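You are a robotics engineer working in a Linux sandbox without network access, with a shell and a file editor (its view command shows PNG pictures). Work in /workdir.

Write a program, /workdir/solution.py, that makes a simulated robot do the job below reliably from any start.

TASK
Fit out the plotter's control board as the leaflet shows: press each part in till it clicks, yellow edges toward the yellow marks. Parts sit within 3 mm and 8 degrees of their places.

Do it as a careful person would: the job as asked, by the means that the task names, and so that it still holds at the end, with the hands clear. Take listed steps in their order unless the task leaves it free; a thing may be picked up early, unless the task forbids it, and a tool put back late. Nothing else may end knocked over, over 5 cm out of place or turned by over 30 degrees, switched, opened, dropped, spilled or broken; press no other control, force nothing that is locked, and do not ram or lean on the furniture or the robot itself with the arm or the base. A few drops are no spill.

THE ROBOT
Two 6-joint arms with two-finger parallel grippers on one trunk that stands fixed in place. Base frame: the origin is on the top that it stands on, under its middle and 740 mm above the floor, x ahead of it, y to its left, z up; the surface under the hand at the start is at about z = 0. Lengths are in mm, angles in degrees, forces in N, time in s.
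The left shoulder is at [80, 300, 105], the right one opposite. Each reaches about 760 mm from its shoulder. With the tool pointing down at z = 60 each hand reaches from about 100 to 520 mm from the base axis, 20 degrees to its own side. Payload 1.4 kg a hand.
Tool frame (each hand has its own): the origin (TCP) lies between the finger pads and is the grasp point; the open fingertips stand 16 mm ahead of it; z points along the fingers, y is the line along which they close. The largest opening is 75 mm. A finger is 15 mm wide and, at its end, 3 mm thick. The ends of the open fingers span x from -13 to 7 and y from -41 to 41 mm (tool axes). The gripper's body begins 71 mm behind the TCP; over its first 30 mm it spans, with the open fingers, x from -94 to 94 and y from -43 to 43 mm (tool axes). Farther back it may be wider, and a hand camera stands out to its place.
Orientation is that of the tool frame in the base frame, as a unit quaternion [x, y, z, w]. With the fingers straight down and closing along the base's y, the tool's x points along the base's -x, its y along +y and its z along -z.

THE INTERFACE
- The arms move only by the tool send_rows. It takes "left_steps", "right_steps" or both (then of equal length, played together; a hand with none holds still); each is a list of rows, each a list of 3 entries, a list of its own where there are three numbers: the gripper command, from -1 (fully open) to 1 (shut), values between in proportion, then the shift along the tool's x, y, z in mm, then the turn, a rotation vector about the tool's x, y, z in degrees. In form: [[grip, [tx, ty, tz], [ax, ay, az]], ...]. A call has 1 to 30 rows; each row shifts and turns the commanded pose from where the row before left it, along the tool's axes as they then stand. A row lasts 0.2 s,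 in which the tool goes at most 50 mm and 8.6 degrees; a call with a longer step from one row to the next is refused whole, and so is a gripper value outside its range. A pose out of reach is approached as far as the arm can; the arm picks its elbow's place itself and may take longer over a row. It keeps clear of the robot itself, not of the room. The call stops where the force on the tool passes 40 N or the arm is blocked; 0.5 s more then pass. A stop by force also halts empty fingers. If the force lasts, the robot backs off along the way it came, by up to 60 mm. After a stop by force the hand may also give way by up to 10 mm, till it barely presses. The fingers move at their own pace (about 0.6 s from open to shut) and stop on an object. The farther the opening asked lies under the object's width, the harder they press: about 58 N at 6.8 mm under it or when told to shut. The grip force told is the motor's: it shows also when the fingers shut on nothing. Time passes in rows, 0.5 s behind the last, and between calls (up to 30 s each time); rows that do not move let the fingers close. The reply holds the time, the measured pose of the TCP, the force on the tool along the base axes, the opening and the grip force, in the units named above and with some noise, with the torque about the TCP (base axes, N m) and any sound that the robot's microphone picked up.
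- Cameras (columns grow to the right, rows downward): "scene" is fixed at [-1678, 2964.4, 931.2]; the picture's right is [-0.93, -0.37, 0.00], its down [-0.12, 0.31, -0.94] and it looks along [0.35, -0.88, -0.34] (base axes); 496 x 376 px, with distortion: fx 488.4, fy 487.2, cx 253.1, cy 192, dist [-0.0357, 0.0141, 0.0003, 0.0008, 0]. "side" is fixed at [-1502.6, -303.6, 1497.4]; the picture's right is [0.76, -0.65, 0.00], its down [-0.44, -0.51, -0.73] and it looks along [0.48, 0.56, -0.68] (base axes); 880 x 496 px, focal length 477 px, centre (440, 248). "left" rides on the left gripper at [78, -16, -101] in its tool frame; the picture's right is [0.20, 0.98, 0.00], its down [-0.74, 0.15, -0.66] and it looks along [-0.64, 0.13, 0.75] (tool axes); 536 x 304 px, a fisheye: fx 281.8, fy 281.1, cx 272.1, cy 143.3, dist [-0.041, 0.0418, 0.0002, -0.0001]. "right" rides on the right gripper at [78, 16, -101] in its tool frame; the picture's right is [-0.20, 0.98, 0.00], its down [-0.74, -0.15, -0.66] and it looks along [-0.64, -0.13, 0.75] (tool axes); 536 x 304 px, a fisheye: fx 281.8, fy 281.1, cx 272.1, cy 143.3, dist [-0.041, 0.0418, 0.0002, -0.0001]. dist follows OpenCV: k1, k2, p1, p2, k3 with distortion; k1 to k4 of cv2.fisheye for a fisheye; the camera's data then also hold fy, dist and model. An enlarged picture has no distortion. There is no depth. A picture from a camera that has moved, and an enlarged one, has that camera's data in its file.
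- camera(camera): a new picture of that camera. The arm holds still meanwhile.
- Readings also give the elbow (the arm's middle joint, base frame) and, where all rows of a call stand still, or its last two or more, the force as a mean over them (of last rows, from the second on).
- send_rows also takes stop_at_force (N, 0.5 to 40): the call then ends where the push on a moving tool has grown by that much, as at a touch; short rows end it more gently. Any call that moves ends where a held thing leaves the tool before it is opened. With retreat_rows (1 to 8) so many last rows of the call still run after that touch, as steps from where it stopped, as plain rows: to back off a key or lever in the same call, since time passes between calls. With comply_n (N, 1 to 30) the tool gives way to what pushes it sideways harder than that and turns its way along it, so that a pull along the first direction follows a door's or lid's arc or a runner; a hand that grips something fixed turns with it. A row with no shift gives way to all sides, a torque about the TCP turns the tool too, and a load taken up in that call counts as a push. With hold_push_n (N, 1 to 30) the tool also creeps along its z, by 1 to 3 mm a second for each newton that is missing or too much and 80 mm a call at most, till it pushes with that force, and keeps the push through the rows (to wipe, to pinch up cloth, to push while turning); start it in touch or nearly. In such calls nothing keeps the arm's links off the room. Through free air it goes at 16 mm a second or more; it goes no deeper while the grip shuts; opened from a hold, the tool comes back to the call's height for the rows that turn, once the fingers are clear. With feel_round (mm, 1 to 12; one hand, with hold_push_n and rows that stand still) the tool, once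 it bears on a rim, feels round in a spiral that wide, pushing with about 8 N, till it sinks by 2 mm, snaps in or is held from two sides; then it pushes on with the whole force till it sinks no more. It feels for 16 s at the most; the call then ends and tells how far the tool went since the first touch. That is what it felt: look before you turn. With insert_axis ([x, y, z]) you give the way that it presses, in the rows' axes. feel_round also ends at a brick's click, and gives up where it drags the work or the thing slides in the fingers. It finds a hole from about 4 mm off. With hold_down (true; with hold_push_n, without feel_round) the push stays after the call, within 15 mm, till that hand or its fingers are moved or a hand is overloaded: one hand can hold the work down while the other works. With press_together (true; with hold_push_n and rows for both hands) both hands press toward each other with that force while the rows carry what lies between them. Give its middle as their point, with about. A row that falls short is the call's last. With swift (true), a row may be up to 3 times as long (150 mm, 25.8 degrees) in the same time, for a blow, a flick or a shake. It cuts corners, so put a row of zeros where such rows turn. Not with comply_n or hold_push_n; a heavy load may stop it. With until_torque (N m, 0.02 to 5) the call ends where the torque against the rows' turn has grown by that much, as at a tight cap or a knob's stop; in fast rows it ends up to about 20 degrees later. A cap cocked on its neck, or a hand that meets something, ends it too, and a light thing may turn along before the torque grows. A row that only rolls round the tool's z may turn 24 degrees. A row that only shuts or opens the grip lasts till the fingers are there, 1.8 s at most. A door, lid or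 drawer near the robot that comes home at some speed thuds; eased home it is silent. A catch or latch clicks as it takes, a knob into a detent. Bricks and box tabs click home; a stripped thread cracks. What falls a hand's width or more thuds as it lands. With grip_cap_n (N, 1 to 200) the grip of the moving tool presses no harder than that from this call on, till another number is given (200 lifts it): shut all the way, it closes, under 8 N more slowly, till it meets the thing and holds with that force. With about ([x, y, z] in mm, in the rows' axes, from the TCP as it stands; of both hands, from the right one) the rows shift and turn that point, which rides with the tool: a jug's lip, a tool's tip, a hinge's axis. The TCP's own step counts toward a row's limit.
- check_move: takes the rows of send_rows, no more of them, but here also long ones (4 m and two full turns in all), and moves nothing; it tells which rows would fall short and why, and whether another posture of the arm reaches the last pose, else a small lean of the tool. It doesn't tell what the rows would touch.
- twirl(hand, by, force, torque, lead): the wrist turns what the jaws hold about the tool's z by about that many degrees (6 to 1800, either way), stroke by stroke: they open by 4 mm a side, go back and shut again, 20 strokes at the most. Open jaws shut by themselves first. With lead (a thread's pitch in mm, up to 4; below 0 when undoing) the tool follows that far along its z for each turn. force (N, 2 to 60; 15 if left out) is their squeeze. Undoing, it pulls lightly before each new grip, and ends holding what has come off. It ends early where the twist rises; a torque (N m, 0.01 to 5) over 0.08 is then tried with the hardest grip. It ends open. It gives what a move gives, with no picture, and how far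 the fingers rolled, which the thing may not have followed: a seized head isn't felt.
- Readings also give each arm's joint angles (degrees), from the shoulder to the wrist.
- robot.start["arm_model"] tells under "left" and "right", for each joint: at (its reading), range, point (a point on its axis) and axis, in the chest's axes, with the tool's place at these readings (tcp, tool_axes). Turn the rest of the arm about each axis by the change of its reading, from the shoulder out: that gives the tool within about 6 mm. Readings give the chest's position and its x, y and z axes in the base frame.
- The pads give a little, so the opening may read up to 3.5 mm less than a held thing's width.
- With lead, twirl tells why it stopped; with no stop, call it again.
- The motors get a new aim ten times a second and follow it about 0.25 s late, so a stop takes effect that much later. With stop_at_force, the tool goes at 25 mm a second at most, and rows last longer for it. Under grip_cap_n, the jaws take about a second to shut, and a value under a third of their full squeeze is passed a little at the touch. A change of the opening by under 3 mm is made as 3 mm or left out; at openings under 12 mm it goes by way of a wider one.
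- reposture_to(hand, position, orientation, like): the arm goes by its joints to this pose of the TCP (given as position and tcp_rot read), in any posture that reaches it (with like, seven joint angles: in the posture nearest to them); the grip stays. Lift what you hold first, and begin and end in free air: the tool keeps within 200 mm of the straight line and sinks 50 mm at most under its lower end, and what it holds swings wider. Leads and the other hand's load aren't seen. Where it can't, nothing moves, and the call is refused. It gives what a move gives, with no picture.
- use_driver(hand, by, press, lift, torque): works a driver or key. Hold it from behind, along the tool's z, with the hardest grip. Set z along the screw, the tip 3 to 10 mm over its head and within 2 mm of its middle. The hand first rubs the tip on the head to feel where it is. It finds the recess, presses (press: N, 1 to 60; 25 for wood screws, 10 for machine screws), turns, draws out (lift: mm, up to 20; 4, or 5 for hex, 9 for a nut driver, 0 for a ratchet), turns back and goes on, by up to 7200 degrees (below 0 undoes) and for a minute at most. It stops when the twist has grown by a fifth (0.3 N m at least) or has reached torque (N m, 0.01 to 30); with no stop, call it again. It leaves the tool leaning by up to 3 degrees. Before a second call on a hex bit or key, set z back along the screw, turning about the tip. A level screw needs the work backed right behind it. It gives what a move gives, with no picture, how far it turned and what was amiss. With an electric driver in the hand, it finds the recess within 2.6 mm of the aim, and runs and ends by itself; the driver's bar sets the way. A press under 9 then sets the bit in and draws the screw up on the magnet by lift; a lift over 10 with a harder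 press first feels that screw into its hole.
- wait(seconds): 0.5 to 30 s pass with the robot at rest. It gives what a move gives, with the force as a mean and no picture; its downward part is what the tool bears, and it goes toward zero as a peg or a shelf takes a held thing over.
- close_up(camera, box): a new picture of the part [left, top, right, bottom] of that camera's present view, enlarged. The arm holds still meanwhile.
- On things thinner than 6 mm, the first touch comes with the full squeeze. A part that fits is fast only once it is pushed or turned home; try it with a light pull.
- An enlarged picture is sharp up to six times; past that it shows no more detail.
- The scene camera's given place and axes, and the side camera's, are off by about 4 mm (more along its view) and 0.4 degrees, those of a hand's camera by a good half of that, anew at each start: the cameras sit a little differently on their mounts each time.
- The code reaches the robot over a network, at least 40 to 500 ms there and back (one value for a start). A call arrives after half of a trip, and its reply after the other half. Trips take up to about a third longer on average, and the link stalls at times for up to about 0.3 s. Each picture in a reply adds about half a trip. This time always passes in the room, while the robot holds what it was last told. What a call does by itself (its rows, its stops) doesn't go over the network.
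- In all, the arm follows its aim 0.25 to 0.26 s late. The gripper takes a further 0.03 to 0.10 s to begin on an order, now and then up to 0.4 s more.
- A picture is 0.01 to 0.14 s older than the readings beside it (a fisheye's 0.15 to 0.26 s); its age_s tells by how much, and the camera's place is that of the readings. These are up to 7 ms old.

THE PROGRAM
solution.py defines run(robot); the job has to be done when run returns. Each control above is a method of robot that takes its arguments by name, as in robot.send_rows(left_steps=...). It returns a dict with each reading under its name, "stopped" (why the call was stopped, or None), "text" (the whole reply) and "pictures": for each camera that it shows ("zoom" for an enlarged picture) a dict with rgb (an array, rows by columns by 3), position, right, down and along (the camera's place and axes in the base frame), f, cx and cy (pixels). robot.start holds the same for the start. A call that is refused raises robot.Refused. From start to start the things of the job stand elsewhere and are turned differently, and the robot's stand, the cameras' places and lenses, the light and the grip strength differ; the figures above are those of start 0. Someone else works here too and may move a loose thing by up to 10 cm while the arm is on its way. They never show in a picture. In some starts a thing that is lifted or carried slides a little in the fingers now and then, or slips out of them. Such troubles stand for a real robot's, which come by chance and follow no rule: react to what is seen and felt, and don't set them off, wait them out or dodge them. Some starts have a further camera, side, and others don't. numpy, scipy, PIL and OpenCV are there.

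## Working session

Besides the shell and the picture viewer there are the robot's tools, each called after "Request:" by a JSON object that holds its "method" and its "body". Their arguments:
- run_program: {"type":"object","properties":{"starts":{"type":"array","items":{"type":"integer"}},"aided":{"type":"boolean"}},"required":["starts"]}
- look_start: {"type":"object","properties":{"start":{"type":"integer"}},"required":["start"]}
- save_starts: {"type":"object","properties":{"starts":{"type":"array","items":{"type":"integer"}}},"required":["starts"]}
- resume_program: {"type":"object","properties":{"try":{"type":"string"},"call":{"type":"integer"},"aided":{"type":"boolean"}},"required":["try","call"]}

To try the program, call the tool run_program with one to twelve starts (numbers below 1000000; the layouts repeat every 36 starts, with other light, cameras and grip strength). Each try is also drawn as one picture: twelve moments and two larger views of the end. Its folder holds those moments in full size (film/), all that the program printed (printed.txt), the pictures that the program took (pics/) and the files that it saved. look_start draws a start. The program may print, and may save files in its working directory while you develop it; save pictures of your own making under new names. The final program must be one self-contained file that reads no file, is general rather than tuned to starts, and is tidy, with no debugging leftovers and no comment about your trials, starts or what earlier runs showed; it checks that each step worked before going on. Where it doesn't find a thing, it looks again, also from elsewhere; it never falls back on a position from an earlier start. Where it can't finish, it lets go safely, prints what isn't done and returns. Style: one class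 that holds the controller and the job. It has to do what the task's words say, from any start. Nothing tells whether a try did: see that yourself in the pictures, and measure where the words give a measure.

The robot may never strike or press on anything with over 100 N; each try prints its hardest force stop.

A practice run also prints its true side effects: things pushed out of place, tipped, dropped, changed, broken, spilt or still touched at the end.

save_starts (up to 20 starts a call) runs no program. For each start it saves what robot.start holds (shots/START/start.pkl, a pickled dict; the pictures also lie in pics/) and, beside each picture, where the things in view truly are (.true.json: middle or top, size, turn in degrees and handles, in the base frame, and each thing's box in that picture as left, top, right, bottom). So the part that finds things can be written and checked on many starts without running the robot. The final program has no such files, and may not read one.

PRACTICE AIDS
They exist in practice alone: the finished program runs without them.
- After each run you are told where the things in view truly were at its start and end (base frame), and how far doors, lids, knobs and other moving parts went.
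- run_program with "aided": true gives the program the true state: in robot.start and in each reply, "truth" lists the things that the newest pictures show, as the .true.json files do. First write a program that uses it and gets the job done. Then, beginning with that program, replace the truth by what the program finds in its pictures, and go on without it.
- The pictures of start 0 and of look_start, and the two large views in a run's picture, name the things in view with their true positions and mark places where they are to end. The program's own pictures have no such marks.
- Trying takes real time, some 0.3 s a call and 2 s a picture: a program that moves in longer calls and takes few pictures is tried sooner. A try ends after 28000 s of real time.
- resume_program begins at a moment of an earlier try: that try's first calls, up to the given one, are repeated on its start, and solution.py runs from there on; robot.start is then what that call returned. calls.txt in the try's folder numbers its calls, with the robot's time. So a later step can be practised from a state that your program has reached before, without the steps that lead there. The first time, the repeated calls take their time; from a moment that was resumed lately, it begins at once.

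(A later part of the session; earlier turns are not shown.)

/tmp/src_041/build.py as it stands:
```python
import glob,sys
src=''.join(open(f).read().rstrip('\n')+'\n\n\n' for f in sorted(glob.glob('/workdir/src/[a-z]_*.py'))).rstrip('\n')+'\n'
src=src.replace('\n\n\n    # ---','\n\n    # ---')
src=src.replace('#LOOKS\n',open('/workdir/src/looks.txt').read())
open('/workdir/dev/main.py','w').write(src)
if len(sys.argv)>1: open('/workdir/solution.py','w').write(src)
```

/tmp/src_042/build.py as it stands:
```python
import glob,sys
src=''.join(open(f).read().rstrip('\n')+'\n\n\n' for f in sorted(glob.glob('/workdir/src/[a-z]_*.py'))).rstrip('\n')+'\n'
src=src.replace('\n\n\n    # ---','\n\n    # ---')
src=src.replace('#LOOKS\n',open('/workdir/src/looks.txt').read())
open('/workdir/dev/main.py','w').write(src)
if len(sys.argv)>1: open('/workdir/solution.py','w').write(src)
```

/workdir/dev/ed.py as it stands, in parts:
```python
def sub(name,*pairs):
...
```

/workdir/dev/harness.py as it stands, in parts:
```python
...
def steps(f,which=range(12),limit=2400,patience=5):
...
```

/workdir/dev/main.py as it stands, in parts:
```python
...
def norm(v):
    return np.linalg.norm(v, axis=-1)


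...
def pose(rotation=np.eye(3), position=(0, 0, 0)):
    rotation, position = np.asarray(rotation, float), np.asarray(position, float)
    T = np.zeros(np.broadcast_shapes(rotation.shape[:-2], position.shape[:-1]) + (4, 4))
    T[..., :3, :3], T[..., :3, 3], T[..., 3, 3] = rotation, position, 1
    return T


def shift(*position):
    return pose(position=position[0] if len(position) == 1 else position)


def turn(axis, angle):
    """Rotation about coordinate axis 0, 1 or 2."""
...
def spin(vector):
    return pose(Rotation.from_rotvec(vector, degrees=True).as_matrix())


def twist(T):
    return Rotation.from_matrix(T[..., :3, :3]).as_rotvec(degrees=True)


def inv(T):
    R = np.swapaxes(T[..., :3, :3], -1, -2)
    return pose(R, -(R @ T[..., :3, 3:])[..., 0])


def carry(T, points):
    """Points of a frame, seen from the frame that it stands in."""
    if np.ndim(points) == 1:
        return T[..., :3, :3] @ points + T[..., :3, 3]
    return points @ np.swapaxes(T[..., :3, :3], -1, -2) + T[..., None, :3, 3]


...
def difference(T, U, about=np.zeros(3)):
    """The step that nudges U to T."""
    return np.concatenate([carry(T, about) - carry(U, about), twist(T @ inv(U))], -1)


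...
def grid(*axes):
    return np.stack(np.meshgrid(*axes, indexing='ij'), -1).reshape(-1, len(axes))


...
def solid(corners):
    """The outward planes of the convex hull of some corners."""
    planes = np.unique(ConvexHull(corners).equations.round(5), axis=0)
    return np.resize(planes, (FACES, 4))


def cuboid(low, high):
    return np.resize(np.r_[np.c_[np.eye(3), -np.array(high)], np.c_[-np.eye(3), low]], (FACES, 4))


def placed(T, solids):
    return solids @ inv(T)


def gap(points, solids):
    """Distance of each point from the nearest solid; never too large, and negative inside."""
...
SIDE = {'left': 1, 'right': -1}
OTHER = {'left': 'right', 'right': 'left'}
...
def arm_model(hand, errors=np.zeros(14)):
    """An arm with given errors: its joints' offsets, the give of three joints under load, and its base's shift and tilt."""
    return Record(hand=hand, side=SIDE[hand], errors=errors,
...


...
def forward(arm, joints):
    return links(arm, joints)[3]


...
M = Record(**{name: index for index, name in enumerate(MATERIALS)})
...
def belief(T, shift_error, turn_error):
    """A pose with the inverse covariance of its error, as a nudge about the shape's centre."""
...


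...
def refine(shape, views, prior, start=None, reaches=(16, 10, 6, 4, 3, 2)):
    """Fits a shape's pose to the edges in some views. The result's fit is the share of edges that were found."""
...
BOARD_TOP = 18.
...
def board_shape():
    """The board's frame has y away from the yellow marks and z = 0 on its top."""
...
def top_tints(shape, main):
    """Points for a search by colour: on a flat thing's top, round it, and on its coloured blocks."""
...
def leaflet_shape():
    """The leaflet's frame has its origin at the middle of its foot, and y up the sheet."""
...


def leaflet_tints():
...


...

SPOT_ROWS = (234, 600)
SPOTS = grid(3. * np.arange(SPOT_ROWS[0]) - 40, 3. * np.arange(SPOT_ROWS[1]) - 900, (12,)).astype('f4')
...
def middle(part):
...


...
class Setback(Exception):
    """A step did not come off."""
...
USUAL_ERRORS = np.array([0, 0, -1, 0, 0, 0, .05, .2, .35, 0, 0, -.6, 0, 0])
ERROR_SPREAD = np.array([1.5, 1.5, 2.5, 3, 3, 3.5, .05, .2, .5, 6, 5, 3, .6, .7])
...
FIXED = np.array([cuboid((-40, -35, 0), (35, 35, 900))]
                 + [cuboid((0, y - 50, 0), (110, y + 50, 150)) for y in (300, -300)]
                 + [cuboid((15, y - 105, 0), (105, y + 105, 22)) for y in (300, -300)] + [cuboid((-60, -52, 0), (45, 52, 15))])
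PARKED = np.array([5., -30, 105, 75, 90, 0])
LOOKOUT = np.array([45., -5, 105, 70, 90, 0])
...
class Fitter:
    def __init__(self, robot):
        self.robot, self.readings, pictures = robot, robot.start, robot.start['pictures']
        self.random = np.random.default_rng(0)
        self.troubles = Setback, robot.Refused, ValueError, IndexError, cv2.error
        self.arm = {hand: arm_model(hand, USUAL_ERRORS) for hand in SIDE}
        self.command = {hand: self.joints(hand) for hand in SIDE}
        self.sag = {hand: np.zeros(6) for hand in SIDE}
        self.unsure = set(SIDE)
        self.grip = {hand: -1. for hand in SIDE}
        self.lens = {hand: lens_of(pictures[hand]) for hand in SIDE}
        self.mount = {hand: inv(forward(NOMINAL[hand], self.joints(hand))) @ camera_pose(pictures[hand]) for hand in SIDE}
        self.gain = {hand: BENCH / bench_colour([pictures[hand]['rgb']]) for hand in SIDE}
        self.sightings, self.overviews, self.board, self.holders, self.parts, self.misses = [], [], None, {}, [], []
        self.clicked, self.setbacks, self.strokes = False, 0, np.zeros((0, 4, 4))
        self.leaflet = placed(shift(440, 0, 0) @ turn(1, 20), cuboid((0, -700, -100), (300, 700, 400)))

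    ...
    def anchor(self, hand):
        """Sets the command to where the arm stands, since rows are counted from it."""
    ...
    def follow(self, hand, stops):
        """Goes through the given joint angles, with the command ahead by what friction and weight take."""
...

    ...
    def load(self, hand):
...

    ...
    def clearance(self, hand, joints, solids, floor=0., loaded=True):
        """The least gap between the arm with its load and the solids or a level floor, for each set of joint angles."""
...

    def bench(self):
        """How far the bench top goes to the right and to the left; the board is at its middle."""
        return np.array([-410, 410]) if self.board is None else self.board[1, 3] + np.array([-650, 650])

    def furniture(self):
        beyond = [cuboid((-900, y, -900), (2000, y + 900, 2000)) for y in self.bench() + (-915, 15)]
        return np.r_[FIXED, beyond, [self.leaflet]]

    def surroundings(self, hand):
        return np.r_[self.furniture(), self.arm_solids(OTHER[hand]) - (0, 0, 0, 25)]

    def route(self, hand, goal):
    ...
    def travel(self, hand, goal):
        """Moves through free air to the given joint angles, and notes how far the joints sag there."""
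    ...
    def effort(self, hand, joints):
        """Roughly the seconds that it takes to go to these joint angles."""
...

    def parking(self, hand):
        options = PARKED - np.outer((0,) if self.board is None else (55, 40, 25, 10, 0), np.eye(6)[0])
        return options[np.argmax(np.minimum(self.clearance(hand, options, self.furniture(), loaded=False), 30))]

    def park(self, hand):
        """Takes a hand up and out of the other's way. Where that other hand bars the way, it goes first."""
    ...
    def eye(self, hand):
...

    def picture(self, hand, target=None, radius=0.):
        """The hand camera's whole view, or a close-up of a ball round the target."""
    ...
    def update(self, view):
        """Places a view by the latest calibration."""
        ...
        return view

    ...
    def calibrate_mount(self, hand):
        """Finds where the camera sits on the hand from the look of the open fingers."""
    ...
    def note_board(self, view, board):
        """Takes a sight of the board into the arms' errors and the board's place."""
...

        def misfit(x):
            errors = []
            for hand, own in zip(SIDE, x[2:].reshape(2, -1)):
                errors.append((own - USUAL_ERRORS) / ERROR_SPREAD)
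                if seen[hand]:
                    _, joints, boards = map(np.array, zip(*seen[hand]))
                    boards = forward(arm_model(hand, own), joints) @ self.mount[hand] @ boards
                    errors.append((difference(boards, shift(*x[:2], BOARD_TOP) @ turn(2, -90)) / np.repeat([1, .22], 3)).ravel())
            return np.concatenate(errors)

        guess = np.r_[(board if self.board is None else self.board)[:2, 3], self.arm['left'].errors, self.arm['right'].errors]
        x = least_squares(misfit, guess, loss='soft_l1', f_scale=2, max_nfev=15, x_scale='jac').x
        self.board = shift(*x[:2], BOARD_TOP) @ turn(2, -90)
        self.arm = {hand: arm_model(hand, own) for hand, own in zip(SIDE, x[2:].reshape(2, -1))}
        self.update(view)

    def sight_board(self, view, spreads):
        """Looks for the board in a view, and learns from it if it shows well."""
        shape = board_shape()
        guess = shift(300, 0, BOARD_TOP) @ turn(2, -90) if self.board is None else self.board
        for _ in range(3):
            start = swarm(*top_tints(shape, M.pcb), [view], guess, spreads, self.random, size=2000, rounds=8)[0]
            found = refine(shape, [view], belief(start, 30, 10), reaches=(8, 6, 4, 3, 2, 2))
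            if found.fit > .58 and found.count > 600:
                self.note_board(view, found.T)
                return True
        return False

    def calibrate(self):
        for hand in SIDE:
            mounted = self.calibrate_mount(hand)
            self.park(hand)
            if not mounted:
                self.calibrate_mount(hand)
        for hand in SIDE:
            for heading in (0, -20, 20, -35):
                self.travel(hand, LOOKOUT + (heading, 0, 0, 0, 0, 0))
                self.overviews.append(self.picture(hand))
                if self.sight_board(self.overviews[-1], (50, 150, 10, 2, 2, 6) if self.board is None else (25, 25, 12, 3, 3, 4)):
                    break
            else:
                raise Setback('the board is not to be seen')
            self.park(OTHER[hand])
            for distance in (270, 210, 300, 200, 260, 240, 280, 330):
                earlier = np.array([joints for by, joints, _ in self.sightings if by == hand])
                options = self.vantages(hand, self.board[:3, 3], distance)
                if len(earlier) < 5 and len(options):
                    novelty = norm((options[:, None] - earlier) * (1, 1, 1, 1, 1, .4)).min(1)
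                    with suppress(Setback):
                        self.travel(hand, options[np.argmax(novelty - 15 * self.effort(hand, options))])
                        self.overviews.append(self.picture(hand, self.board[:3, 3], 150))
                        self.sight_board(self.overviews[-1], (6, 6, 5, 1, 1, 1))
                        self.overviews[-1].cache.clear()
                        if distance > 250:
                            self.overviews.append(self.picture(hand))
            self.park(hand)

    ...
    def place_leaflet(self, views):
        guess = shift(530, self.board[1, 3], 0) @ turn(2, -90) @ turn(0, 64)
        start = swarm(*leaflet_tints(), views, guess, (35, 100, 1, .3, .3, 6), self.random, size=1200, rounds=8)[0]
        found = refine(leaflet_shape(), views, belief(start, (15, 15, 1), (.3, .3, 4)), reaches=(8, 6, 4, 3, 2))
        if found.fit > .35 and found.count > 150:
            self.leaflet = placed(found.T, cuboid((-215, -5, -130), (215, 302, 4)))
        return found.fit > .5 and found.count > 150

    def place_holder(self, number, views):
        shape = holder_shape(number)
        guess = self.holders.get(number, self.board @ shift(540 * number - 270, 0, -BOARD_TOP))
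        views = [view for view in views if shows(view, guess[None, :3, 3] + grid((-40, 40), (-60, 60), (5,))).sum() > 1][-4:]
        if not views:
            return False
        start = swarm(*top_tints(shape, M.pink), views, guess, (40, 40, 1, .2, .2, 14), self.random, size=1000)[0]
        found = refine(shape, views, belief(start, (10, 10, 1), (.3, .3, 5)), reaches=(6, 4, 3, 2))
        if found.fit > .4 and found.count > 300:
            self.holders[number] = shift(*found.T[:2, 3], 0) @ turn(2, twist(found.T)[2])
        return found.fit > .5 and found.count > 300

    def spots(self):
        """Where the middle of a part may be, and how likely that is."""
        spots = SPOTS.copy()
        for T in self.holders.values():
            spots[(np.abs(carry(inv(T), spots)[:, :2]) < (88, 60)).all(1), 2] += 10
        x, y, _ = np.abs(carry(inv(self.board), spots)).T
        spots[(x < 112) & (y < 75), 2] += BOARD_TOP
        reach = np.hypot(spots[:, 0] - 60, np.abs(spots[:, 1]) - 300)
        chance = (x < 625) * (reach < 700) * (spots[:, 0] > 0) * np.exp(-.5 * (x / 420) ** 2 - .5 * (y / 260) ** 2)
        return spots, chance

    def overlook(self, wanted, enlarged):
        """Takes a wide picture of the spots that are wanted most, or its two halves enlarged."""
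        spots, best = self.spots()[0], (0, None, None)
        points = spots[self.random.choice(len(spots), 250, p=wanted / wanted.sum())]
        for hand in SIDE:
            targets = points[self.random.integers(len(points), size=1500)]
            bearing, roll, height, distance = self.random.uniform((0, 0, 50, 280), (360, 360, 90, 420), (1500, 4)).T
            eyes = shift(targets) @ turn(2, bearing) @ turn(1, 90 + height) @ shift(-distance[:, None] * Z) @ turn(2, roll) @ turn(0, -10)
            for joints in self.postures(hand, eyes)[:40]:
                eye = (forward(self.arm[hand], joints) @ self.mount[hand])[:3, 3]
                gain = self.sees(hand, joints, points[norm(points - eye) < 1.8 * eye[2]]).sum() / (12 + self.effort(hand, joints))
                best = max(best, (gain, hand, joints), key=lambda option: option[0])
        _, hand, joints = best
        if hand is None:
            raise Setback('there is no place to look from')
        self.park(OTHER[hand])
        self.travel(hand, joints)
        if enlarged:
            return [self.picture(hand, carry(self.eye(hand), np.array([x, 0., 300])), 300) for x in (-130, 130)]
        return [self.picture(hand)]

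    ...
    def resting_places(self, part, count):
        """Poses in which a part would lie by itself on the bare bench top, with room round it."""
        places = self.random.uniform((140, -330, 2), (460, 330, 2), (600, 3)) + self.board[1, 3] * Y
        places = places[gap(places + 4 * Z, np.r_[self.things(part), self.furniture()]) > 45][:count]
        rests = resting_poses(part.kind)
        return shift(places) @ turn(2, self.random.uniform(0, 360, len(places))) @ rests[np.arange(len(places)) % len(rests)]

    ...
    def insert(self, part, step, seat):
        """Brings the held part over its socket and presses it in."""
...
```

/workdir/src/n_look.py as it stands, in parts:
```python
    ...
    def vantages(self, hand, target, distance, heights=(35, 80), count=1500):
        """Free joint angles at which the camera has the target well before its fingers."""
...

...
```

View /tmp/a.png

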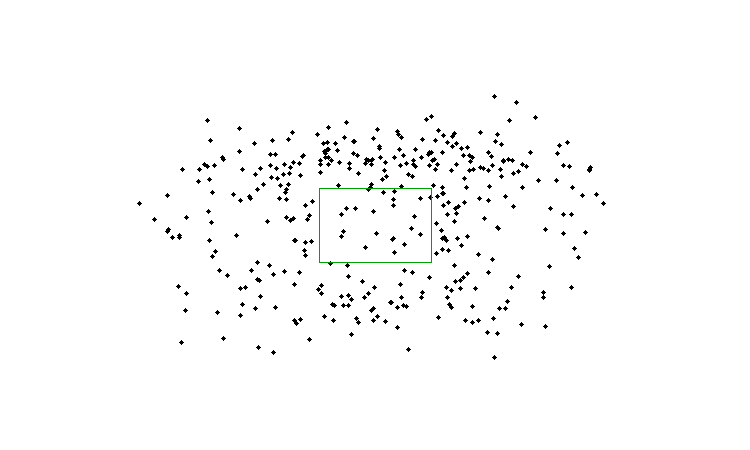

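```bash
cd /workdir; cat src/d_seeing.py src/c_view.py; cat dev/ed.py; head -30 runs/044_start20/log.txt | cut -c1-220
```

```text
# ---------------------------------------------------------------- colours and edges

BENCH = np.array([100., 132, 156])


def bench_colour(pictures):
    """The usual colour of the blue bench top in some pictures of one camera."""
    rgb = np.concatenate([picture[::3, ::3].reshape(-1, 3) for picture in pictures]).astype(float)
    red, green, blue = rgb.T
    return np.median(rgb[(blue > 1.25 * red) & (green > 1.1 * red) & (blue > green) & (green > 70)], 0)


def tones(rgb):
    red, green, blue = np.moveaxis(rgb + 8, -1, 0)
    total = red + green + blue
    return np.stack([np.log(total / 3), (red - blue) / total, (2 * green - red - blue) / total], -1)


@lru_cache(None)
def colour_table():
    """For each colour and material, how far the colour speaks for that material (-1 to 1)."""
    tone = tones(grid(*[(np.arange(64) + .5) ** 2 / 64 ** 2 * 290] * 3))
    density = []
    for look in LOOKS.values():
        spread = np.zeros((3, 3))
        spread[np.tril_indices(3)] = look[4:]
        distance = (((tone - look[1:4]) @ np.linalg.inv(spread).T) ** 2).sum(1)
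        density.append((1 + distance / 12) ** -7.5 / np.diag(spread).prod())
    density, common = np.array(density, 'f4').T, np.array([look[0] for look in LOOKS.values()], 'f4')
    others = (density @ common)[:, None] - density * common + .5
    return np.c_[(density - others) / (density + others), np.zeros((len(tone), 3), 'f4')].T.copy()


def evidence(view, material, blur=0.):
    """A map of how far each pixel speaks for a material."""
    if 'colour' not in view.cache:
        level = np.minimum(np.sqrt(cv2.GaussianBlur(view.rgb * view.gain.astype('f4'), (0, 0), .7) / 290) * 64, 63).astype(int)
        view.cache['colour'] = level @ (4096, 64, 1)
    if (material, blur) not in view.cache:
        sharp = colour_table()[material][view.cache['colour']]
        view.cache[material, blur] = cv2.GaussianBlur(sharp, (0, 0), blur) if blur else sharp
    return view.cache[material, blur]


def contrast(view, blur):
    """The picture in channels whose steps count alike as edges."""
    if blur not in view.cache:
        mix = np.float32([[.4, .5, .1], [1.4, -1.4, 0], [.7, .7, -1.4]])
        view.cache[blur] = cv2.GaussianBlur(np.sqrt(view.rgb.astype('f4') + 6) @ mix.T, (0, 0), blur)
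    return view.cache[blur]


def shows(view, points, border=3, margin=.7):
    """Which points lie in the picture with nothing of the robot or other known things before them."""
    local = carry(inv(view.eye), points)
    seen = (local[:, 2] > 20) & within(view.lens, pixels(view.lens, local), border)
    seen[seen] = ~hidden(view.eye[:3, 3], points[seen], view.blockers, margin)
    return seen


def find_edges(view, points, tangents, reach):
    """For points on expected edges: the offset in pixels to the nearest clear edge, its weight,
    and how the offset changes as the point moves."""
    uv = project(view, points)
    along = unit(project(view, points + .1 * tangents) - uv)
    normal, step = along[:, ::-1] * (-1, 1), max(.7, reach / 8)
    offsets = np.arange(-14, 15) * step
    line, image = uv[:, None] + offsets[:, None] * normal[:, None], contrast(view, 1. if step < 1.5 else 2.)
    profile = sum(sample(image, line + s * (2 * step + 1) * along[:, None]) for s in (-1, 0, 1)) / 3
    slope = norm(profile[:, 2:] - profile[:, :-2]) / (2 * step) ** .5
    before, here, after = slope[:, :-2], slope[:, 1:-1], slope[:, 2:]
    offsets = offsets[2:-2] + step * np.clip((after - before) / (4 * here - 2 * after - 2 * before + 1e-6), -.5, .5)
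    strength = ((here >= before) & (here > after)) * here ** 2 / (here ** 2 + .35 ** 2)
    best = np.arange(len(uv)), (strength * np.exp(-.5 * (offsets / reach) ** 2)).argmax(1)
    rate = ((project(view, points[:, None] + .1 * np.eye(3)) - uv[:, None]) * normal[:, None]).sum(2) / .1
    return offsets[best], strength[best], rate


def seen_outline(shape, T, view):
    if hasattr(shape, 'lines'):
        return shape.lines
    return outline(shape, carry(inv(T), view.eye[:3, 3]), lambda points: shows(view, carry(T, points)))


def belief(T, shift_error, turn_error):
    """A pose with the inverse covariance of its error, as a nudge about the shape's centre."""
    return Record(T=T, weight=np.diag(np.r_[np.ones(3) * shift_error, np.ones(3) * turn_error] ** -2.), fit=0., count=0)


def loosened(known, shift_error, turn_error):
    spread = np.linalg.inv(known.weight) + np.linalg.inv(belief(known.T, shift_error, turn_error).weight)
    return Record(**{**vars(known), 'weight': np.linalg.inv(spread)})


def refine(shape, views, prior, start=None, reaches=(16, 10, 6, 4, 3, 2)):
    """Fits a shape's pose to the edges in some views. The result's fit is the share of edges that were found."""
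    T = prior.T if start is None else start
    for reach in reaches:
        rows = []
        for view in views:
            lines = seen_outline(shape, T, view)
            if len(lines.index) > 5:
                points = carry(T, lines.point)
                offset, strength, rate = find_edges(view, points, lines.tangent @ T[:3, :3].T, reach)
                turning = np.radians(np.cross(points - carry(T, shape.centre), rate))
                rows.append(np.c_[offset, strength, np.where(lines.inner == lines.outer, .4, 1), rate, turning])
        if not rows:
            return Record(T=T, weight=prior.weight, fit=0., count=0)
        rows = np.concatenate(rows)
        (offset, strength, trust), J = rows[:, :3].T, rows[:, 3:]
        drift, step = difference(prior.T, T, shape.centre), np.zeros(6)
        for _ in range(5):
            w = strength * trust / (1 + ((offset - J @ step) / (.4 * reach)) ** 2) ** 2 / reach ** 2
            weight = (J.T * w) @ J + prior.weight
            step = np.linalg.solve(weight, (J.T * w) @ offset + prior.weight @ drift)
        T = nudge(T, step, shape.centre)
    fit = np.average(strength * np.exp(-.5 * ((offset - J @ step) / np.maximum(1.5, .2 * norm(J[:, :3]))) ** 2), weights=trust)
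    return Record(T=T, weight=weight, fit=float(fit), count=len(offset))


def edge_field(view, blur):
    """The edges at each pixel, as the cosine and sine of twice the angle across them."""
    if 'edges' not in view.cache:
        dx, dy = (cv2.Sobel(contrast(view, 1.), -1, *order) / 8 for order in ((1, 0), (0, 1)))
        view.cache['edges'] = np.dstack([dx * dx - dy * dy, 2 * dx * dy]).reshape(*dx.shape[:2], 2, 3).sum(3)
        view.cache['edges'] /= (dx * dx + dy * dy).sum(2, keepdims=True) + .04
    return cv2.GaussianBlur(view.cache['edges'], (0, 0), blur)


def hunt(shape, view, prior, size=1500, keep=3):
    """Like refine, for a pose that may be so far off that the nearest edges are the wrong ones."""
    lines, random = seen_outline(shape, prior.T, view), np.random.default_rng(0)
    if len(lines.index) < 20:
        return refine(shape, [view], prior)
    pick = random.permutation(len(lines.index))[:220]
    points, tangents = carry(prior.T, lines.point[pick]), lines.tangent[pick] @ prior.T[:3, :3].T
    uv = project(view, points)
    rate = np.stack([project(view, carry(nudge(prior.T, .1 * step, shape.centre), lines.point[pick])) - uv for step in np.eye(6)]) / .1
    along = unit(project(view, points + .1 * tangents) - uv)
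    trust = np.where(lines.inner == lines.outer, .4, 1)[pick]
    wanted = np.c_[along[:, 1] ** 2 - along[:, 0] ** 2, -2 * along.prod(1)] * (trust / trust.sum())[:, None]
    across = (rate * along[:, ::-1] * (-1, 1)).sum(2)
    metric = across @ across.T / len(pick)
    steps = random.normal(size=(2 * size, 6)) @ np.linalg.cholesky(np.linalg.inv(prior.weight)).T
    for blur in (6, 5, 4, 3, 2.2, 1.5):
        field = sample(edge_field(view, blur), uv.astype('f4') + np.tensordot(steps.astype('f4'), rate.astype('f4'), 1))
        score = field.reshape(len(steps), -1) @ wanted.ravel() - .004 * (steps @ prior.weight * steps).sum(1)
        best = []
        for step in steps[np.argsort(-score)[:200]]:
            if len(best) < 10 and all((step - other) @ metric @ (step - other) > 20 for other in best):
                best.append(step)
        noise = random.normal(size=(size, 6)) @ np.linalg.cholesky(np.linalg.inv(8 * metric / blur ** 2 + prior.weight)).T
        steps = np.r_[best, np.array(best)[(len(best) * random.random(size) ** 1.5).astype(int)] + noise]
    return max((refine(shape, [view], prior, nudge(prior.T, step, shape.centre), (5, 3, 2, 2)) for step in best[:keep]),
               key=lambda found: found.fit)


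def merged(shape, known, found, view):
    """Weighs a pose fitted in one view, whose distance is its weakest side, against what was known."""
    sight = np.r_[carry(found.T, shape.centre) - view.eye[:3, 3], 0, 0, 0]
    spread = np.linalg.inv(found.weight) + .01 ** 2 * np.outer(sight, sight) + np.diag(np.repeat([.15, .6], 3) ** 2)
    weight = np.linalg.inv(spread) + known.weight
    step = np.linalg.solve(weight, known.weight @ difference(known.T, found.T, shape.centre))
    return nudge(found.T, step, shape.centre), weight


def swarm(points, materials, signs, views, T, spreads, random, about=np.zeros(3), size=1500, rounds=7):
    """Searches round T for the pose at which tinted points fall on their colours."""
    mean, spread, best = np.zeros(6), np.diag(np.square(spreads)), None
    for _ in range(rounds):
        steps = mean + random.normal(size=(size, 6)) @ np.linalg.cholesky(spread + 1e-6 * np.eye(6)).T
        poses = pose(position=carry(T, about) + steps[:, :3]) @ spin(steps[:, 3:]) @ pose(T[:3, :3]) @ shift(-about)
        score = np.zeros(size)
        for view in views:
            uv = pixels(view.lens, carry(inv(view.eye) @ poses, points).astype('f4'))
            seen = in_sight(view, uv)
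            for material in np.unique(materials):
                pick = materials == material
                score += (sample(evidence(view, material, 1.5), uv[:, pick]) * seen[:, pick]) @ signs[pick]
        elite = steps[np.argsort(-score)[:size // 30]]
        if best is None or score.max() > best[0]:
            best = score.max(), poses[score.argmax()]
        mean, spread = elite[:10].mean(0), 1.2 * np.cov(elite.T)
    return best[1], best[0] / np.abs(signs).sum()


def in_sight(view, uv):
    """1 at the pixels that lie in the picture and are not filled by the hand's own fingers, else 0."""
    if 'clear' not in view.cache:
        view.cache['clear'] = np.pad(np.ones(view.lens.size[::-1] - 2, 'f4'), 1)
        for a, s in itertools.product(range(len(FINGER) - 1), (1, -1)):
            corners = finger_corners(view.width, FINGER[a:a + 2]) * (1, s, 1)
            hull = cv2.convexHull(project(view, carry(view.tool, corners)).clip(-5000, 5000).astype('i4'))
            cv2.fillConvexPoly(view.cache['clear'], hull, 0)
    return sample(view.cache['clear'], uv)
# ---------------------------------------------------------------- pictures

WIDTH, HEIGHT = 536, 304


def camera_pose(picture):
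    axes = np.array([picture['right'], picture['down'], picture['along']]).T
    return pose(Rotation.from_matrix(axes).as_matrix(), picture['position'])


def lens_of(picture):
    return Record(focal=np.array([picture['f'], picture.get('fy', picture['f'])]), bend=picture.get('dist'),
                  centre=np.array([picture['cx'], picture['cy']]) - .5, size=np.array(picture['rgb'].shape[1::-1]))


def pixels(lens, points):
    """Where points given in the camera's frame fall in the picture."""
    if lens.bend is None:
        return lens.focal * points[..., :2] / np.maximum(points[..., 2:], 1) + lens.centre
    out = norm(points[..., :2]) + 1e-9
    angle = np.arctan2(out, points[..., 2])
    bent = angle * (1 + angle ** 2 * np.polyval(lens.bend[::-1], angle ** 2))
    return lens.focal * (bent / out)[..., None] * points[..., :2] + lens.centre


def project(view, points):
    return pixels(view.lens, carry(inv(view.eye), points))


def within(lens, uv, border=0):
    return ((uv >= border) & (uv <= lens.size - 1 - border)).all(-1)


def sample(image, uv):
    """The picture's values at pixels given as rows by columns by 2."""
    uv = uv.astype('f4')
    return cv2.remap(image, uv[..., 0], uv[..., 1], cv2.INTER_LINEAR, borderMode=cv2.BORDER_REPLICATE)
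def sub(name,*pairs):
    s=open('/workdir/src/'+name).read()
    for a,b in zip(pairs[::2],pairs[1::2]):
        if isinstance(a,tuple):
            i=s.index(a[0]); j=s.index(a[1],i) if a[1] else len(s); s=s[:i]+b+s[j:]
        else:
            assert a in s,(name,a); s=s.replace(a,b)
    open('/workdir/src/'+name,'w').write(s)
[21 c16 v5] EXC Traceback (most recent call last):
  File "/workdir/dev/harness.py", line 171, in run
    try: body(f)
         ~~~~^^^
  File "/workdir/dev/harness.py", line 166, in body
    f.calibrate(); f.search(); f.save('survey.pkl'); steps(f,limit=limit,patience=patience)
    ~~~~~~~~~~~^^
  File "/workdir/dev/harness.py", line 67, in calibrate
    s.tag='calib'; super().calibrate(); s.log('calibrated',s.board[:2,3],len(s.sightings)); s.save('calib.pkl')
                   ~~~~~~~~~~~~~~~~~^^
  File "/workdir/dev/main.py", line 1574, in calibrate
    raise Setback('the board is not to be seen')
main.Setback: the board is not to be seen

[21 c16 v5] END cpu 4 real 21 mem 195
```

```bash
cd /workdir; cp -r src /tmp/src_044; grep -n "bench()\|swarm(\|board is None\|self.board\[\|SPOTS\|SPOT_ROWS\|self.leaflet" src/*.py | cut -c1-200
cd dev; python3 - <<'E'
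from ed import sub
sub('d_seeing.py',
 ("def swarm(","    for _ in range(rounds):"),
'''def swarm(points, materials, signs, views, T, spreads, random, axes=np.eye(4), size=1500, rounds=7):
    """Searches round T, by spreads along and about some axes, for the pose at which tinted points fall on their colours."""
    spread = np.kron(np.eye(2), axes[:3, :3]) * spreads
    mean, spread, best = np.zeros(6), spread @ spread.T, None
''',
"        poses = pose(position=carry(T, about) + steps[:, :3]) @ spin(steps[:, 3:]) @ pose(T[:3, :3]) @ shift(-about)\n",
"        poses = shift(T[:3, 3] + steps[:, :3]) @ spin(steps[:, 3:]) @ pose(T[:3, :3])\n",
"    return best[1], best[0] / np.abs(signs).sum()","    return best[1]")
sub('g_search.py',
 ("SPOT_ROWS = ","NEUTRAL"),
'''SPOT_ROWS = (417, 214)
SPOTS = grid(3. * np.arange(SPOT_ROWS[0]) - 624, 3. * np.arange(SPOT_ROWS[1]) - 320, (12 - BOARD_TOP,))
''')
sub('m_arm.py',
"PARKED = np.array",
'''LEAFLET_ZONE = solid([(x, y, z - BOARD_TOP) for x in (-370, 370) for y, z in ((115, -9), (225, 300), (460, 300), (460, -9))])
PARKED = np.array''',
"self.sightings, self.overviews, self.board, self.holders, self.parts, self.misses = [], [], None, {}, [], []",
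"self.sightings, self.overviews, self.holders, self.parts, self.misses = [], [], {}, [], []",
("        self.leaflet = placed(shift(440","\n    # ----"),
'''        self.board = shift(310, 0, BOARD_TOP) @ turn(2, -90)
        self.leaflet = placed(self.board, LEAFLET_ZONE)
''',
("    def bench(self):","    def surroundings"),
'''    def furniture(self):
        """The solids of the robot's stand, the leaflet and all that is beside or behind the bench; the board is at its middle."""
        edge = 665 if self.sightings else 425
        beyond = [cuboid((x, -2000, -900), (x + 900, 2000, 2000)) for x in (edge, -edge - 900)] + [cuboid((-900, 450, -900), (900, 2000, 2000))]
        return np.r_[FIXED, placed(self.board, np.array(beyond)), [self.leaflet]]

''',
"        options = PARKED - np.outer((0,) if self.board is None else (55, 40, 25, 10, 0), np.eye(6)[0])\n",
"        options = PARKED - np.outer((55, 40, 25, 10, 0), np.eye(6)[0])\n")
sub('n_look.py',
 ("        def misfit(x):","    def sight_board"),
'''        def misfit(x):
            errors = []
            for hand, own in zip(SIDE, x[3:].reshape(2, -1)):
                errors.append((own - USUAL_ERRORS) / ERROR_SPREAD)
                if seen[hand]:
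                    _, joints, boards = map(np.array, zip(*seen[hand]))
                    boards = forward(arm_model(hand, own), joints) @ self.mount[hand] @ boards
                    errors.append((difference(boards, shift(*x[:2], BOARD_TOP) @ turn(2, x[2])) / np.repeat([1, .22], 3)).ravel())
            return np.concatenate(errors)

        guess = np.r_[board[:2, 3], twist(board)[2], self.arm['left'].errors, self.arm['right'].errors]
        x = least_squares(misfit, guess, loss='soft_l1', f_scale=2, max_nfev=15, x_scale='jac').x
        self.board = shift(*x[:2], BOARD_TOP) @ turn(2, x[2])
        self.leaflet = placed(self.board, LEAFLET_ZONE)
        self.arm = {hand: arm_model(hand, own) for hand, own in zip(SIDE, x[3:].reshape(2, -1))}
        self.update(view)

''',
 ("    def sight_board","            self.park(OTHER[hand])\n            for distance"),
'''    def sight_board(self, view, spreads):
        """Looks for the board in a view, and learns from it if it shows well."""
        shape = board_shape()
        for angle in (0, 0, 0) if self.sightings else (0, 40, -40, 0, 20, -20, 55, -55):
            start = swarm(*top_tints(shape, M.pcb), [view], self.board @ turn(2, angle), spreads, self.random, size=2000, rounds=8)
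            found = refine(shape, [view], belief(start, 30, 10), reaches=(8, 6, 4, 3, 2, 2))
            if found.fit > .58 and found.count > 600:
                self.note_board(view, found.T)
                return True
        return False

    def draw_in(self, hand):
        """Takes a hand up and back before the arm turns, as nothing is known yet of what is round it."""
        self.anchor(hand)
        self.follow(hand, np.array([np.r_[self.joints(hand)[0], PARKED[1:]], PARKED]))

    def look_out(self, hand):
        """Takes a first look at the board, from between the arms if it shows from there."""
        for heading in (0, 20, -20, -35):
            joints = LOOKOUT + (heading, 0, 0, 0, 0, 0)
            if heading >= 0 or self.clearance(hand, joints, self.furniture()) > 0:
                self.travel(hand, joints)
                self.overviews.append(self.picture(hand))
                if self.sight_board(self.overviews[-1], (25, 25, 12, 3, 3, 4) if self.sightings else (50, 150, 10, 2, 2, 8)):
                    return True
        self.park(hand)
        return False

    def calibrate(self):
        for hand in SIDE:
            mounted = self.calibrate_mount(hand)
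            self.draw_in(hand)
            if not mounted:
                self.calibrate_mount(hand)
        for hand in SIDE:
            if not self.look_out(hand):
                raise Setback('the board is not to be seen')
''')
sub('o_survey.py',
 ("        guess = shift(530","        found = refine(leaflet_shape()"),
'''        guess = self.board @ shift(0, 215, -BOARD_TOP) @ turn(0, 64)
        start = swarm(*leaflet_tints(), views, guess, (100, 30, 1, .3, .3, 6), self.random, self.board, 1200, 8)
''',
"self.random, size=1000)[0]","self.random, size=1000)",
 ("        spots = SPOTS.copy()","    def overlook"),
'''        spots, (x, y, _) = carry(self.board, SPOTS).astype('f4'), np.abs(SPOTS).T
        for T in self.holders.values():
            spots[(np.abs(carry(inv(T), spots)[:, :2]) < (88, 60)).all(1), 2] += 10
        spots[(x < 112) & (y < 75), 2] += BOARD_TOP
        reach = np.hypot(spots[:, 0] - 60, np.abs(spots[:, 1]) - 300)
        return spots, (reach < 720) * (gap(spots, FIXED) > -8) * np.exp(-.5 * (x / 420) ** 2 - (y / 270) ** 4)

''')
sub('p_parts.py',
"        places = self.random.uniform((140, -330, 2), (460, 330, 2), (600, 3)) + self.board[1, 3] * Y\n",
"        places = carry(self.board, self.random.uniform((-330, -175, 2 - BOARD_TOP), (330, 135, 2 - BOARD_TOP), (600, 3)))\n")
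E
cd ..; python3 src/build.py; cat dev/dv.py; grep -n "swarm\|SPOTS" dev/*.py | grep -v main.py | cut -c1-120 | head -20
```

```text
src/d_seeing.py:167:def swarm(points, materials, signs, views, T, spreads, random, about=np.zeros(3), size=1500, rounds=7):
src/g_search.py:119:SPOT_ROWS = (234, 600)
src/g_search.py:120:SPOTS = grid(3. * np.arange(SPOT_ROWS[0]) - 40, 3. * np.arange(SPOT_ROWS[1]) - 900, (12,)).astype('f4')
src/g_search.py:125:    return np.bincount(index, values, len(SPOTS)).astype('f4').reshape(SPOT_ROWS)
src/m_arm.py:37:        self.leaflet = placed(shift(440, 0, 0) @ turn(1, 20), cuboid((0, -700, -100), (300, 700, 400)))
src/m_arm.py:163:        return np.array([-410, 410]) if self.board is None else self.board[1, 3] + np.array([-650, 650])
src/m_arm.py:166:        beyond = [cuboid((-900, y, -900), (2000, y + 900, 2000)) for y in self.bench() + (-915, 15)]
src/m_arm.py:167:        return np.r_[FIXED, beyond, [self.leaflet]]
src/m_arm.py:223:        options = PARKED - np.outer((0,) if self.board is None else (55, 40, 25, 10, 0), np.eye(6)[0])
src/n_look.py:45:        solids = np.r_[self.arm_solids(hand, joints)[[*range(9), -1]], FIXED, [self.leaflet], self.arm_solids(OTHER[hand])[8:]]
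src/n_look.py:77:        guess = np.r_[(board if self.board is None else self.board)[:2, 3], self.arm['left'].errors, self.arm['right'].errors]
src/n_look.py:86:        guess = shift(300, 0, BOARD_TOP) @ turn(2, -90) if self.board is None else self.board
src/n_look.py:88:            start = swarm(*top_tints(shape, M.pcb), [view], guess, spreads, self.random, size=2000, rounds=8)[0]
src/n_look.py:105:                if self.sight_board(self.overviews[-1], (50, 150, 10, 2, 2, 6) if self.board is None else (25, 25, 12, 3, 3, 4)):
src/n_look.py:112:                options = self.vantages(hand, self.board[:3, 3], distance)
src/n_look.py:117:                        self.overviews.append(self.picture(hand, self.board[:3, 3], 150))
src/o_survey.py:26:        guess = shift(530, self.board[1, 3], 0) @ turn(2, -90) @ turn(0, 64)
src/o_survey.py:27:        start = swarm(*leaflet_tints(), views, guess, (35, 100, 1, .3, .3, 6), self.random, size=1200, rounds=8)[0]
src/o_survey.py:30:            self.leaflet = placed(found.T, cuboid((-215, -5, -130), (215, 302, 4)))
src/o_survey.py:39:        start = swarm(*top_tints(shape, M.pink), views, guess, (40, 40, 1, .2, .2, 14), self.random, size=1000)[0]
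src/o_survey.py:47:        spots = SPOTS.copy()
src/o_survey.py:103:        masks = (hidden(eye, eye + rays * (eye[2] / -rays[:, 2:]), self.leaflet[None], 2).mean() > .6
src/o_survey.py:178:                sheets.append(chart(view, self.spots()[0], self.board, np.r_[FIXED[3:], [self.leaflet - (0, 0, 0, 6)]]))
src/p_parts.py:231:        places = self.random.uniform((140, -330, 2), (460, 330, 2), (600, 3)) + self.board[1, 3] * Y
import os
os.environ['OMP_NUM_THREADS']='1'
import sys,time,glob,pickle,json
from main import *
from show import tile,load as load_
def load(f):
    v=load_(f)
    if hasattr(v,'rgb') and v.rgb.ndim<3: v.rgb=cv2.imdecode(v.rgb,1)
    return v
def stream(f):
    f=open(f,'rb'); out=[]
    while True:
        try: out.append(pickle.load(f))
        except EOFError: return out
def SH(k): return board_shape() if k=='board' else part_shape(k)
cv2.setNumThreads(1)
np.set_printoptions(suppress=True,precision=2,linewidth=170)
def views(d,gain=True):
    V=[load(f) for f in sorted(glob.glob(f'/workdir/runs/{d}/view*.pkl'))]
    for h in SIDE:
        if V and not hasattr(V[0],'gain'): g=BENCH/bench_colour([v.rgb for v in V if v.hand==h])
        else: continue
        for v in V:
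            if v.hand==h: v.gain_=g
    for v in V:
        if hasattr(v,'gain_'): v.gain=v.gain_
    return V
def draw(v,items,scale=1.,label=None,r=1.):
    im=cv2.resize(v.rgb,None,fx=scale,fy=scale,interpolation=cv2.INTER_CUBIC if scale>=1 else cv2.INTER_AREA)
    for sh,T in items:
        o=seen_outline(sh,T,v)
        for u in (project(v,carry(T,o.point))+.5)*scale-.5: cv2.circle(im,tuple((u*16).astype(int).tolist()),int(16*r),(255,0,255),-1,cv2.LINE_AA,4)
    im=np.ascontiguousarray(im[::-1,::-1])
    if label is not None: cv2.putText(im,str(label),(3,16),0,.5,(255,255,0),1,cv2.LINE_AA)
    return im
def views16(d):
    V=views(d)
    for v in V:
        v.eye=shift(0,0,6)@v.eye; v.tool=shift(0,0,6)@v.tool; v.blockers=placed(shift(0,0,6),v.blockers)
    return V
D16=[os.path.basename(os.path.dirname(f)) for f in sorted(glob.glob('/workdir/runs/016_*/final.pkl'))]
def restore(d,name):
    st=load(f'/workdir/runs/{d}/start.pkl'); f=Fitter(Record(start=st)); vars(f).update(load(f'/workdir/runs/{d}/{name}'))
    for p in f.parts: p.shape=part_shape(p.kind)
    return f
dev/fitb3.py:15:            T=swarm(*top_tints(B,M.pcb),[v],board,(9,9,4,.7,.7,2),np.random.default_rng(0))[0]; r=refine
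dev/t1.py:16:        T,sc=swarm(P,m,sg,[v],shift(300,0,BOARD_TOP)@turn(2,-90),(50,150,10,2,2,6),rng,size=2500,rounds=9);
dev/t11.py:9:        T,s=swarm(*leaflet_tints(),V,guess,(35,100,3,.7,.7,6),rng,size=1500,rounds=8)
dev/t12.py:7:    spots=SPOTS.copy(); spots[(np.abs(carry(inv(board),spots)[:,:2])<(112,75)).all(1),2]=27; spots[np.abs(s
dev/t7.py:15:            T=swarm(*top_tints(B,M.pcb),[v],board,(5,5,4,.7,.7,.7),np.random.default_rng(0))[0]; r=refine(B
```

```bash
cd /workdir/dev; python3 - <<'E'
from ed import sub
sub('n_look.py',
 ("    def calibrate(self):",None),
'''    def calibrate_arm(self, hand):
        """Looks at the board from postures that are unlike each other."""
        self.park(OTHER[hand])
        for distance in (270, 210, 300, 200, 260, 240, 280, 330):
            earlier = np.array([joints for by, joints, _ in self.sightings if by == hand])
            options = self.vantages(hand, self.board[:3, 3], distance)
            if len(earlier) < 5 and len(options):
                novelty = norm((options[:, None] - earlier) * (1, 1, 1, 1, 1, .4)).min(1)
                with suppress(Setback):
                    self.travel(hand, options[np.argmax(novelty - 15 * self.effort(hand, options))])
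                    self.overviews.append(self.picture(hand, self.board[:3, 3], 150))
                    self.sight_board(self.overviews[-1], (6, 6, 5, 1, 1, 1))
                    self.overviews[-1].cache.clear()
                    if distance > 250:
                        self.overviews.append(self.picture(hand))
        self.park(hand)

    def calibrate(self):
        for hand in SIDE:
            mounted = self.calibrate_mount(hand)
            self.draw_in(hand)
            if not mounted:
                self.calibrate_mount(hand)
        waiting = list(SIDE)
        for hand in 2 * waiting:
            if hand in waiting and self.look_out(hand):
                self.calibrate_arm(hand)
                waiting.remove(hand)
        if waiting:
            raise Setback('the board is not to be seen')
''')
E
cd ..; python3 src/build.py; cd dev; cat > /tmp/t6.py <<'E'
import sys; sys.path.insert(0,'/workdir/dev')
from tp import *
for d in sys.argv[1:]:
    st=load(f'/workdir/runs/{d}/start.pkl')
    for i in ((2,3,4,5) if d.endswith('20') else (2,)):
      for seed in range(2):
        f=Fitter(Record(start=st,Refused=KeyError)); f.random=np.random.default_rng(seed)
        v=load(f'/workdir/runs/{d}/view{i:03d}.pkl'); f.mount[v.hand]=v.mount; f.update(v); t=time.time()
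        ok=f.sight_board(v,(50,150,10,2,2,8))
        print(d,i,v.hand,v.joints.round(),ok,f.board[:2,3],twist(f.board)[2].round(1),'%.1fs'%(time.time()-t),flush=True)
E
python3 /tmp/t6.py 044_start20 044_start2{1,2,5,8} 044_start31 042_start{9,19}; RAW=1 python3 full.py 2 1 044_start20:2 3 4 5
```

```text
044_start20 2 left [ 45.  -5. 106.  70.  90.   1.] True [ 339.  -102.9] -44.5 1.0s
044_start20 2 left [ 45.  -5. 106.  70.  90.   1.] True [ 339.  -102.9] -44.5 0.7s
044_start20 3 left [ 25.  -5. 105.  70.  90.  -0.] True [ 345.  -102.4] -44.2 2.7s
044_start20 3 left [ 25.  -5. 105.  70.  90.  -0.] True [ 345.  -102.3] -44.2 2.6s
044_start20 4 left [ 65.  -4. 104.  70.  90.   1.] True [ 341.5 -102.5] -44.6 1.2s
044_start20 4 left [ 65.  -4. 104.  70.  90.   1.] True [ 340.5 -103.5] -44.5 0.9s
044_start20 5 left [ 10.  -5. 106.  70.  90.  -1.] True [345.1 -99.3] -44.2 0.9s
044_start20 5 left [ 10.  -5. 106.  70.  90.  -1.] True [345.1 -99.3] -44.2 1.1s
044_start21 2 left [ 45.  -5. 105.  70.  90.   0.] True [274.1  27.9] -91.3 0.8s
044_start21 2 left [ 45.  -5. 105.  70.  90.   0.] True [274.1  27.9] -91.4 0.6s
044_start22 2 left [ 45.  -5. 105.  70.  90.  -0.] True [322.5 -21.2] -89.0 0.7s
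044_start22 2 left [ 45.  -5. 105.  70.  90.  -0.] True [322.5 -21.1] -89.0 0.6s
044_start25 2 left [ 46.  -5. 106.  69.  90.  -0.] True [290.1  73.5] -91.5 0.7s
044_start25 2 left [ 46.  -5. 106.  69.  90.  -0.] True [290.1  73.6] -91.5 0.6s
044_start28 2 left [ 45.  -5. 105.  70.  90.   0.] True [232.6 -67. ] -91.0 0.7s
044_start28 2 left [ 45.  -5. 105.  70.  90.   0.] True [232.4 -67. ] -91.0 0.7s
044_start31 2 left [ 45.  -5. 105.  70.  90.   0.] True [323.1 221. ] -95.0 0.6s
044_start31 2 left [ 45.  -5. 105.  70.  90.   0.] True [323.2 220.9] -95.0 0.7s
042_start9 2 left [ 45.  -5. 105.  70.  90.   1.] True [ 338.5 -171.8] -85.6 0.5s
042_start9 2 left [ 45.  -5. 105.  70.  90.   1.] True [ 338.7 -171.8] -85.6 0.5s
042_start19 2 left [ 45.  -5. 106.  70.  90.   0.] True [279.7 182.1] -87.8 0.6s
042_start19 2 left [ 45.  -5. 106.  70.  90.   0.] True [279.8 182.2] -87.8 0.6s
```

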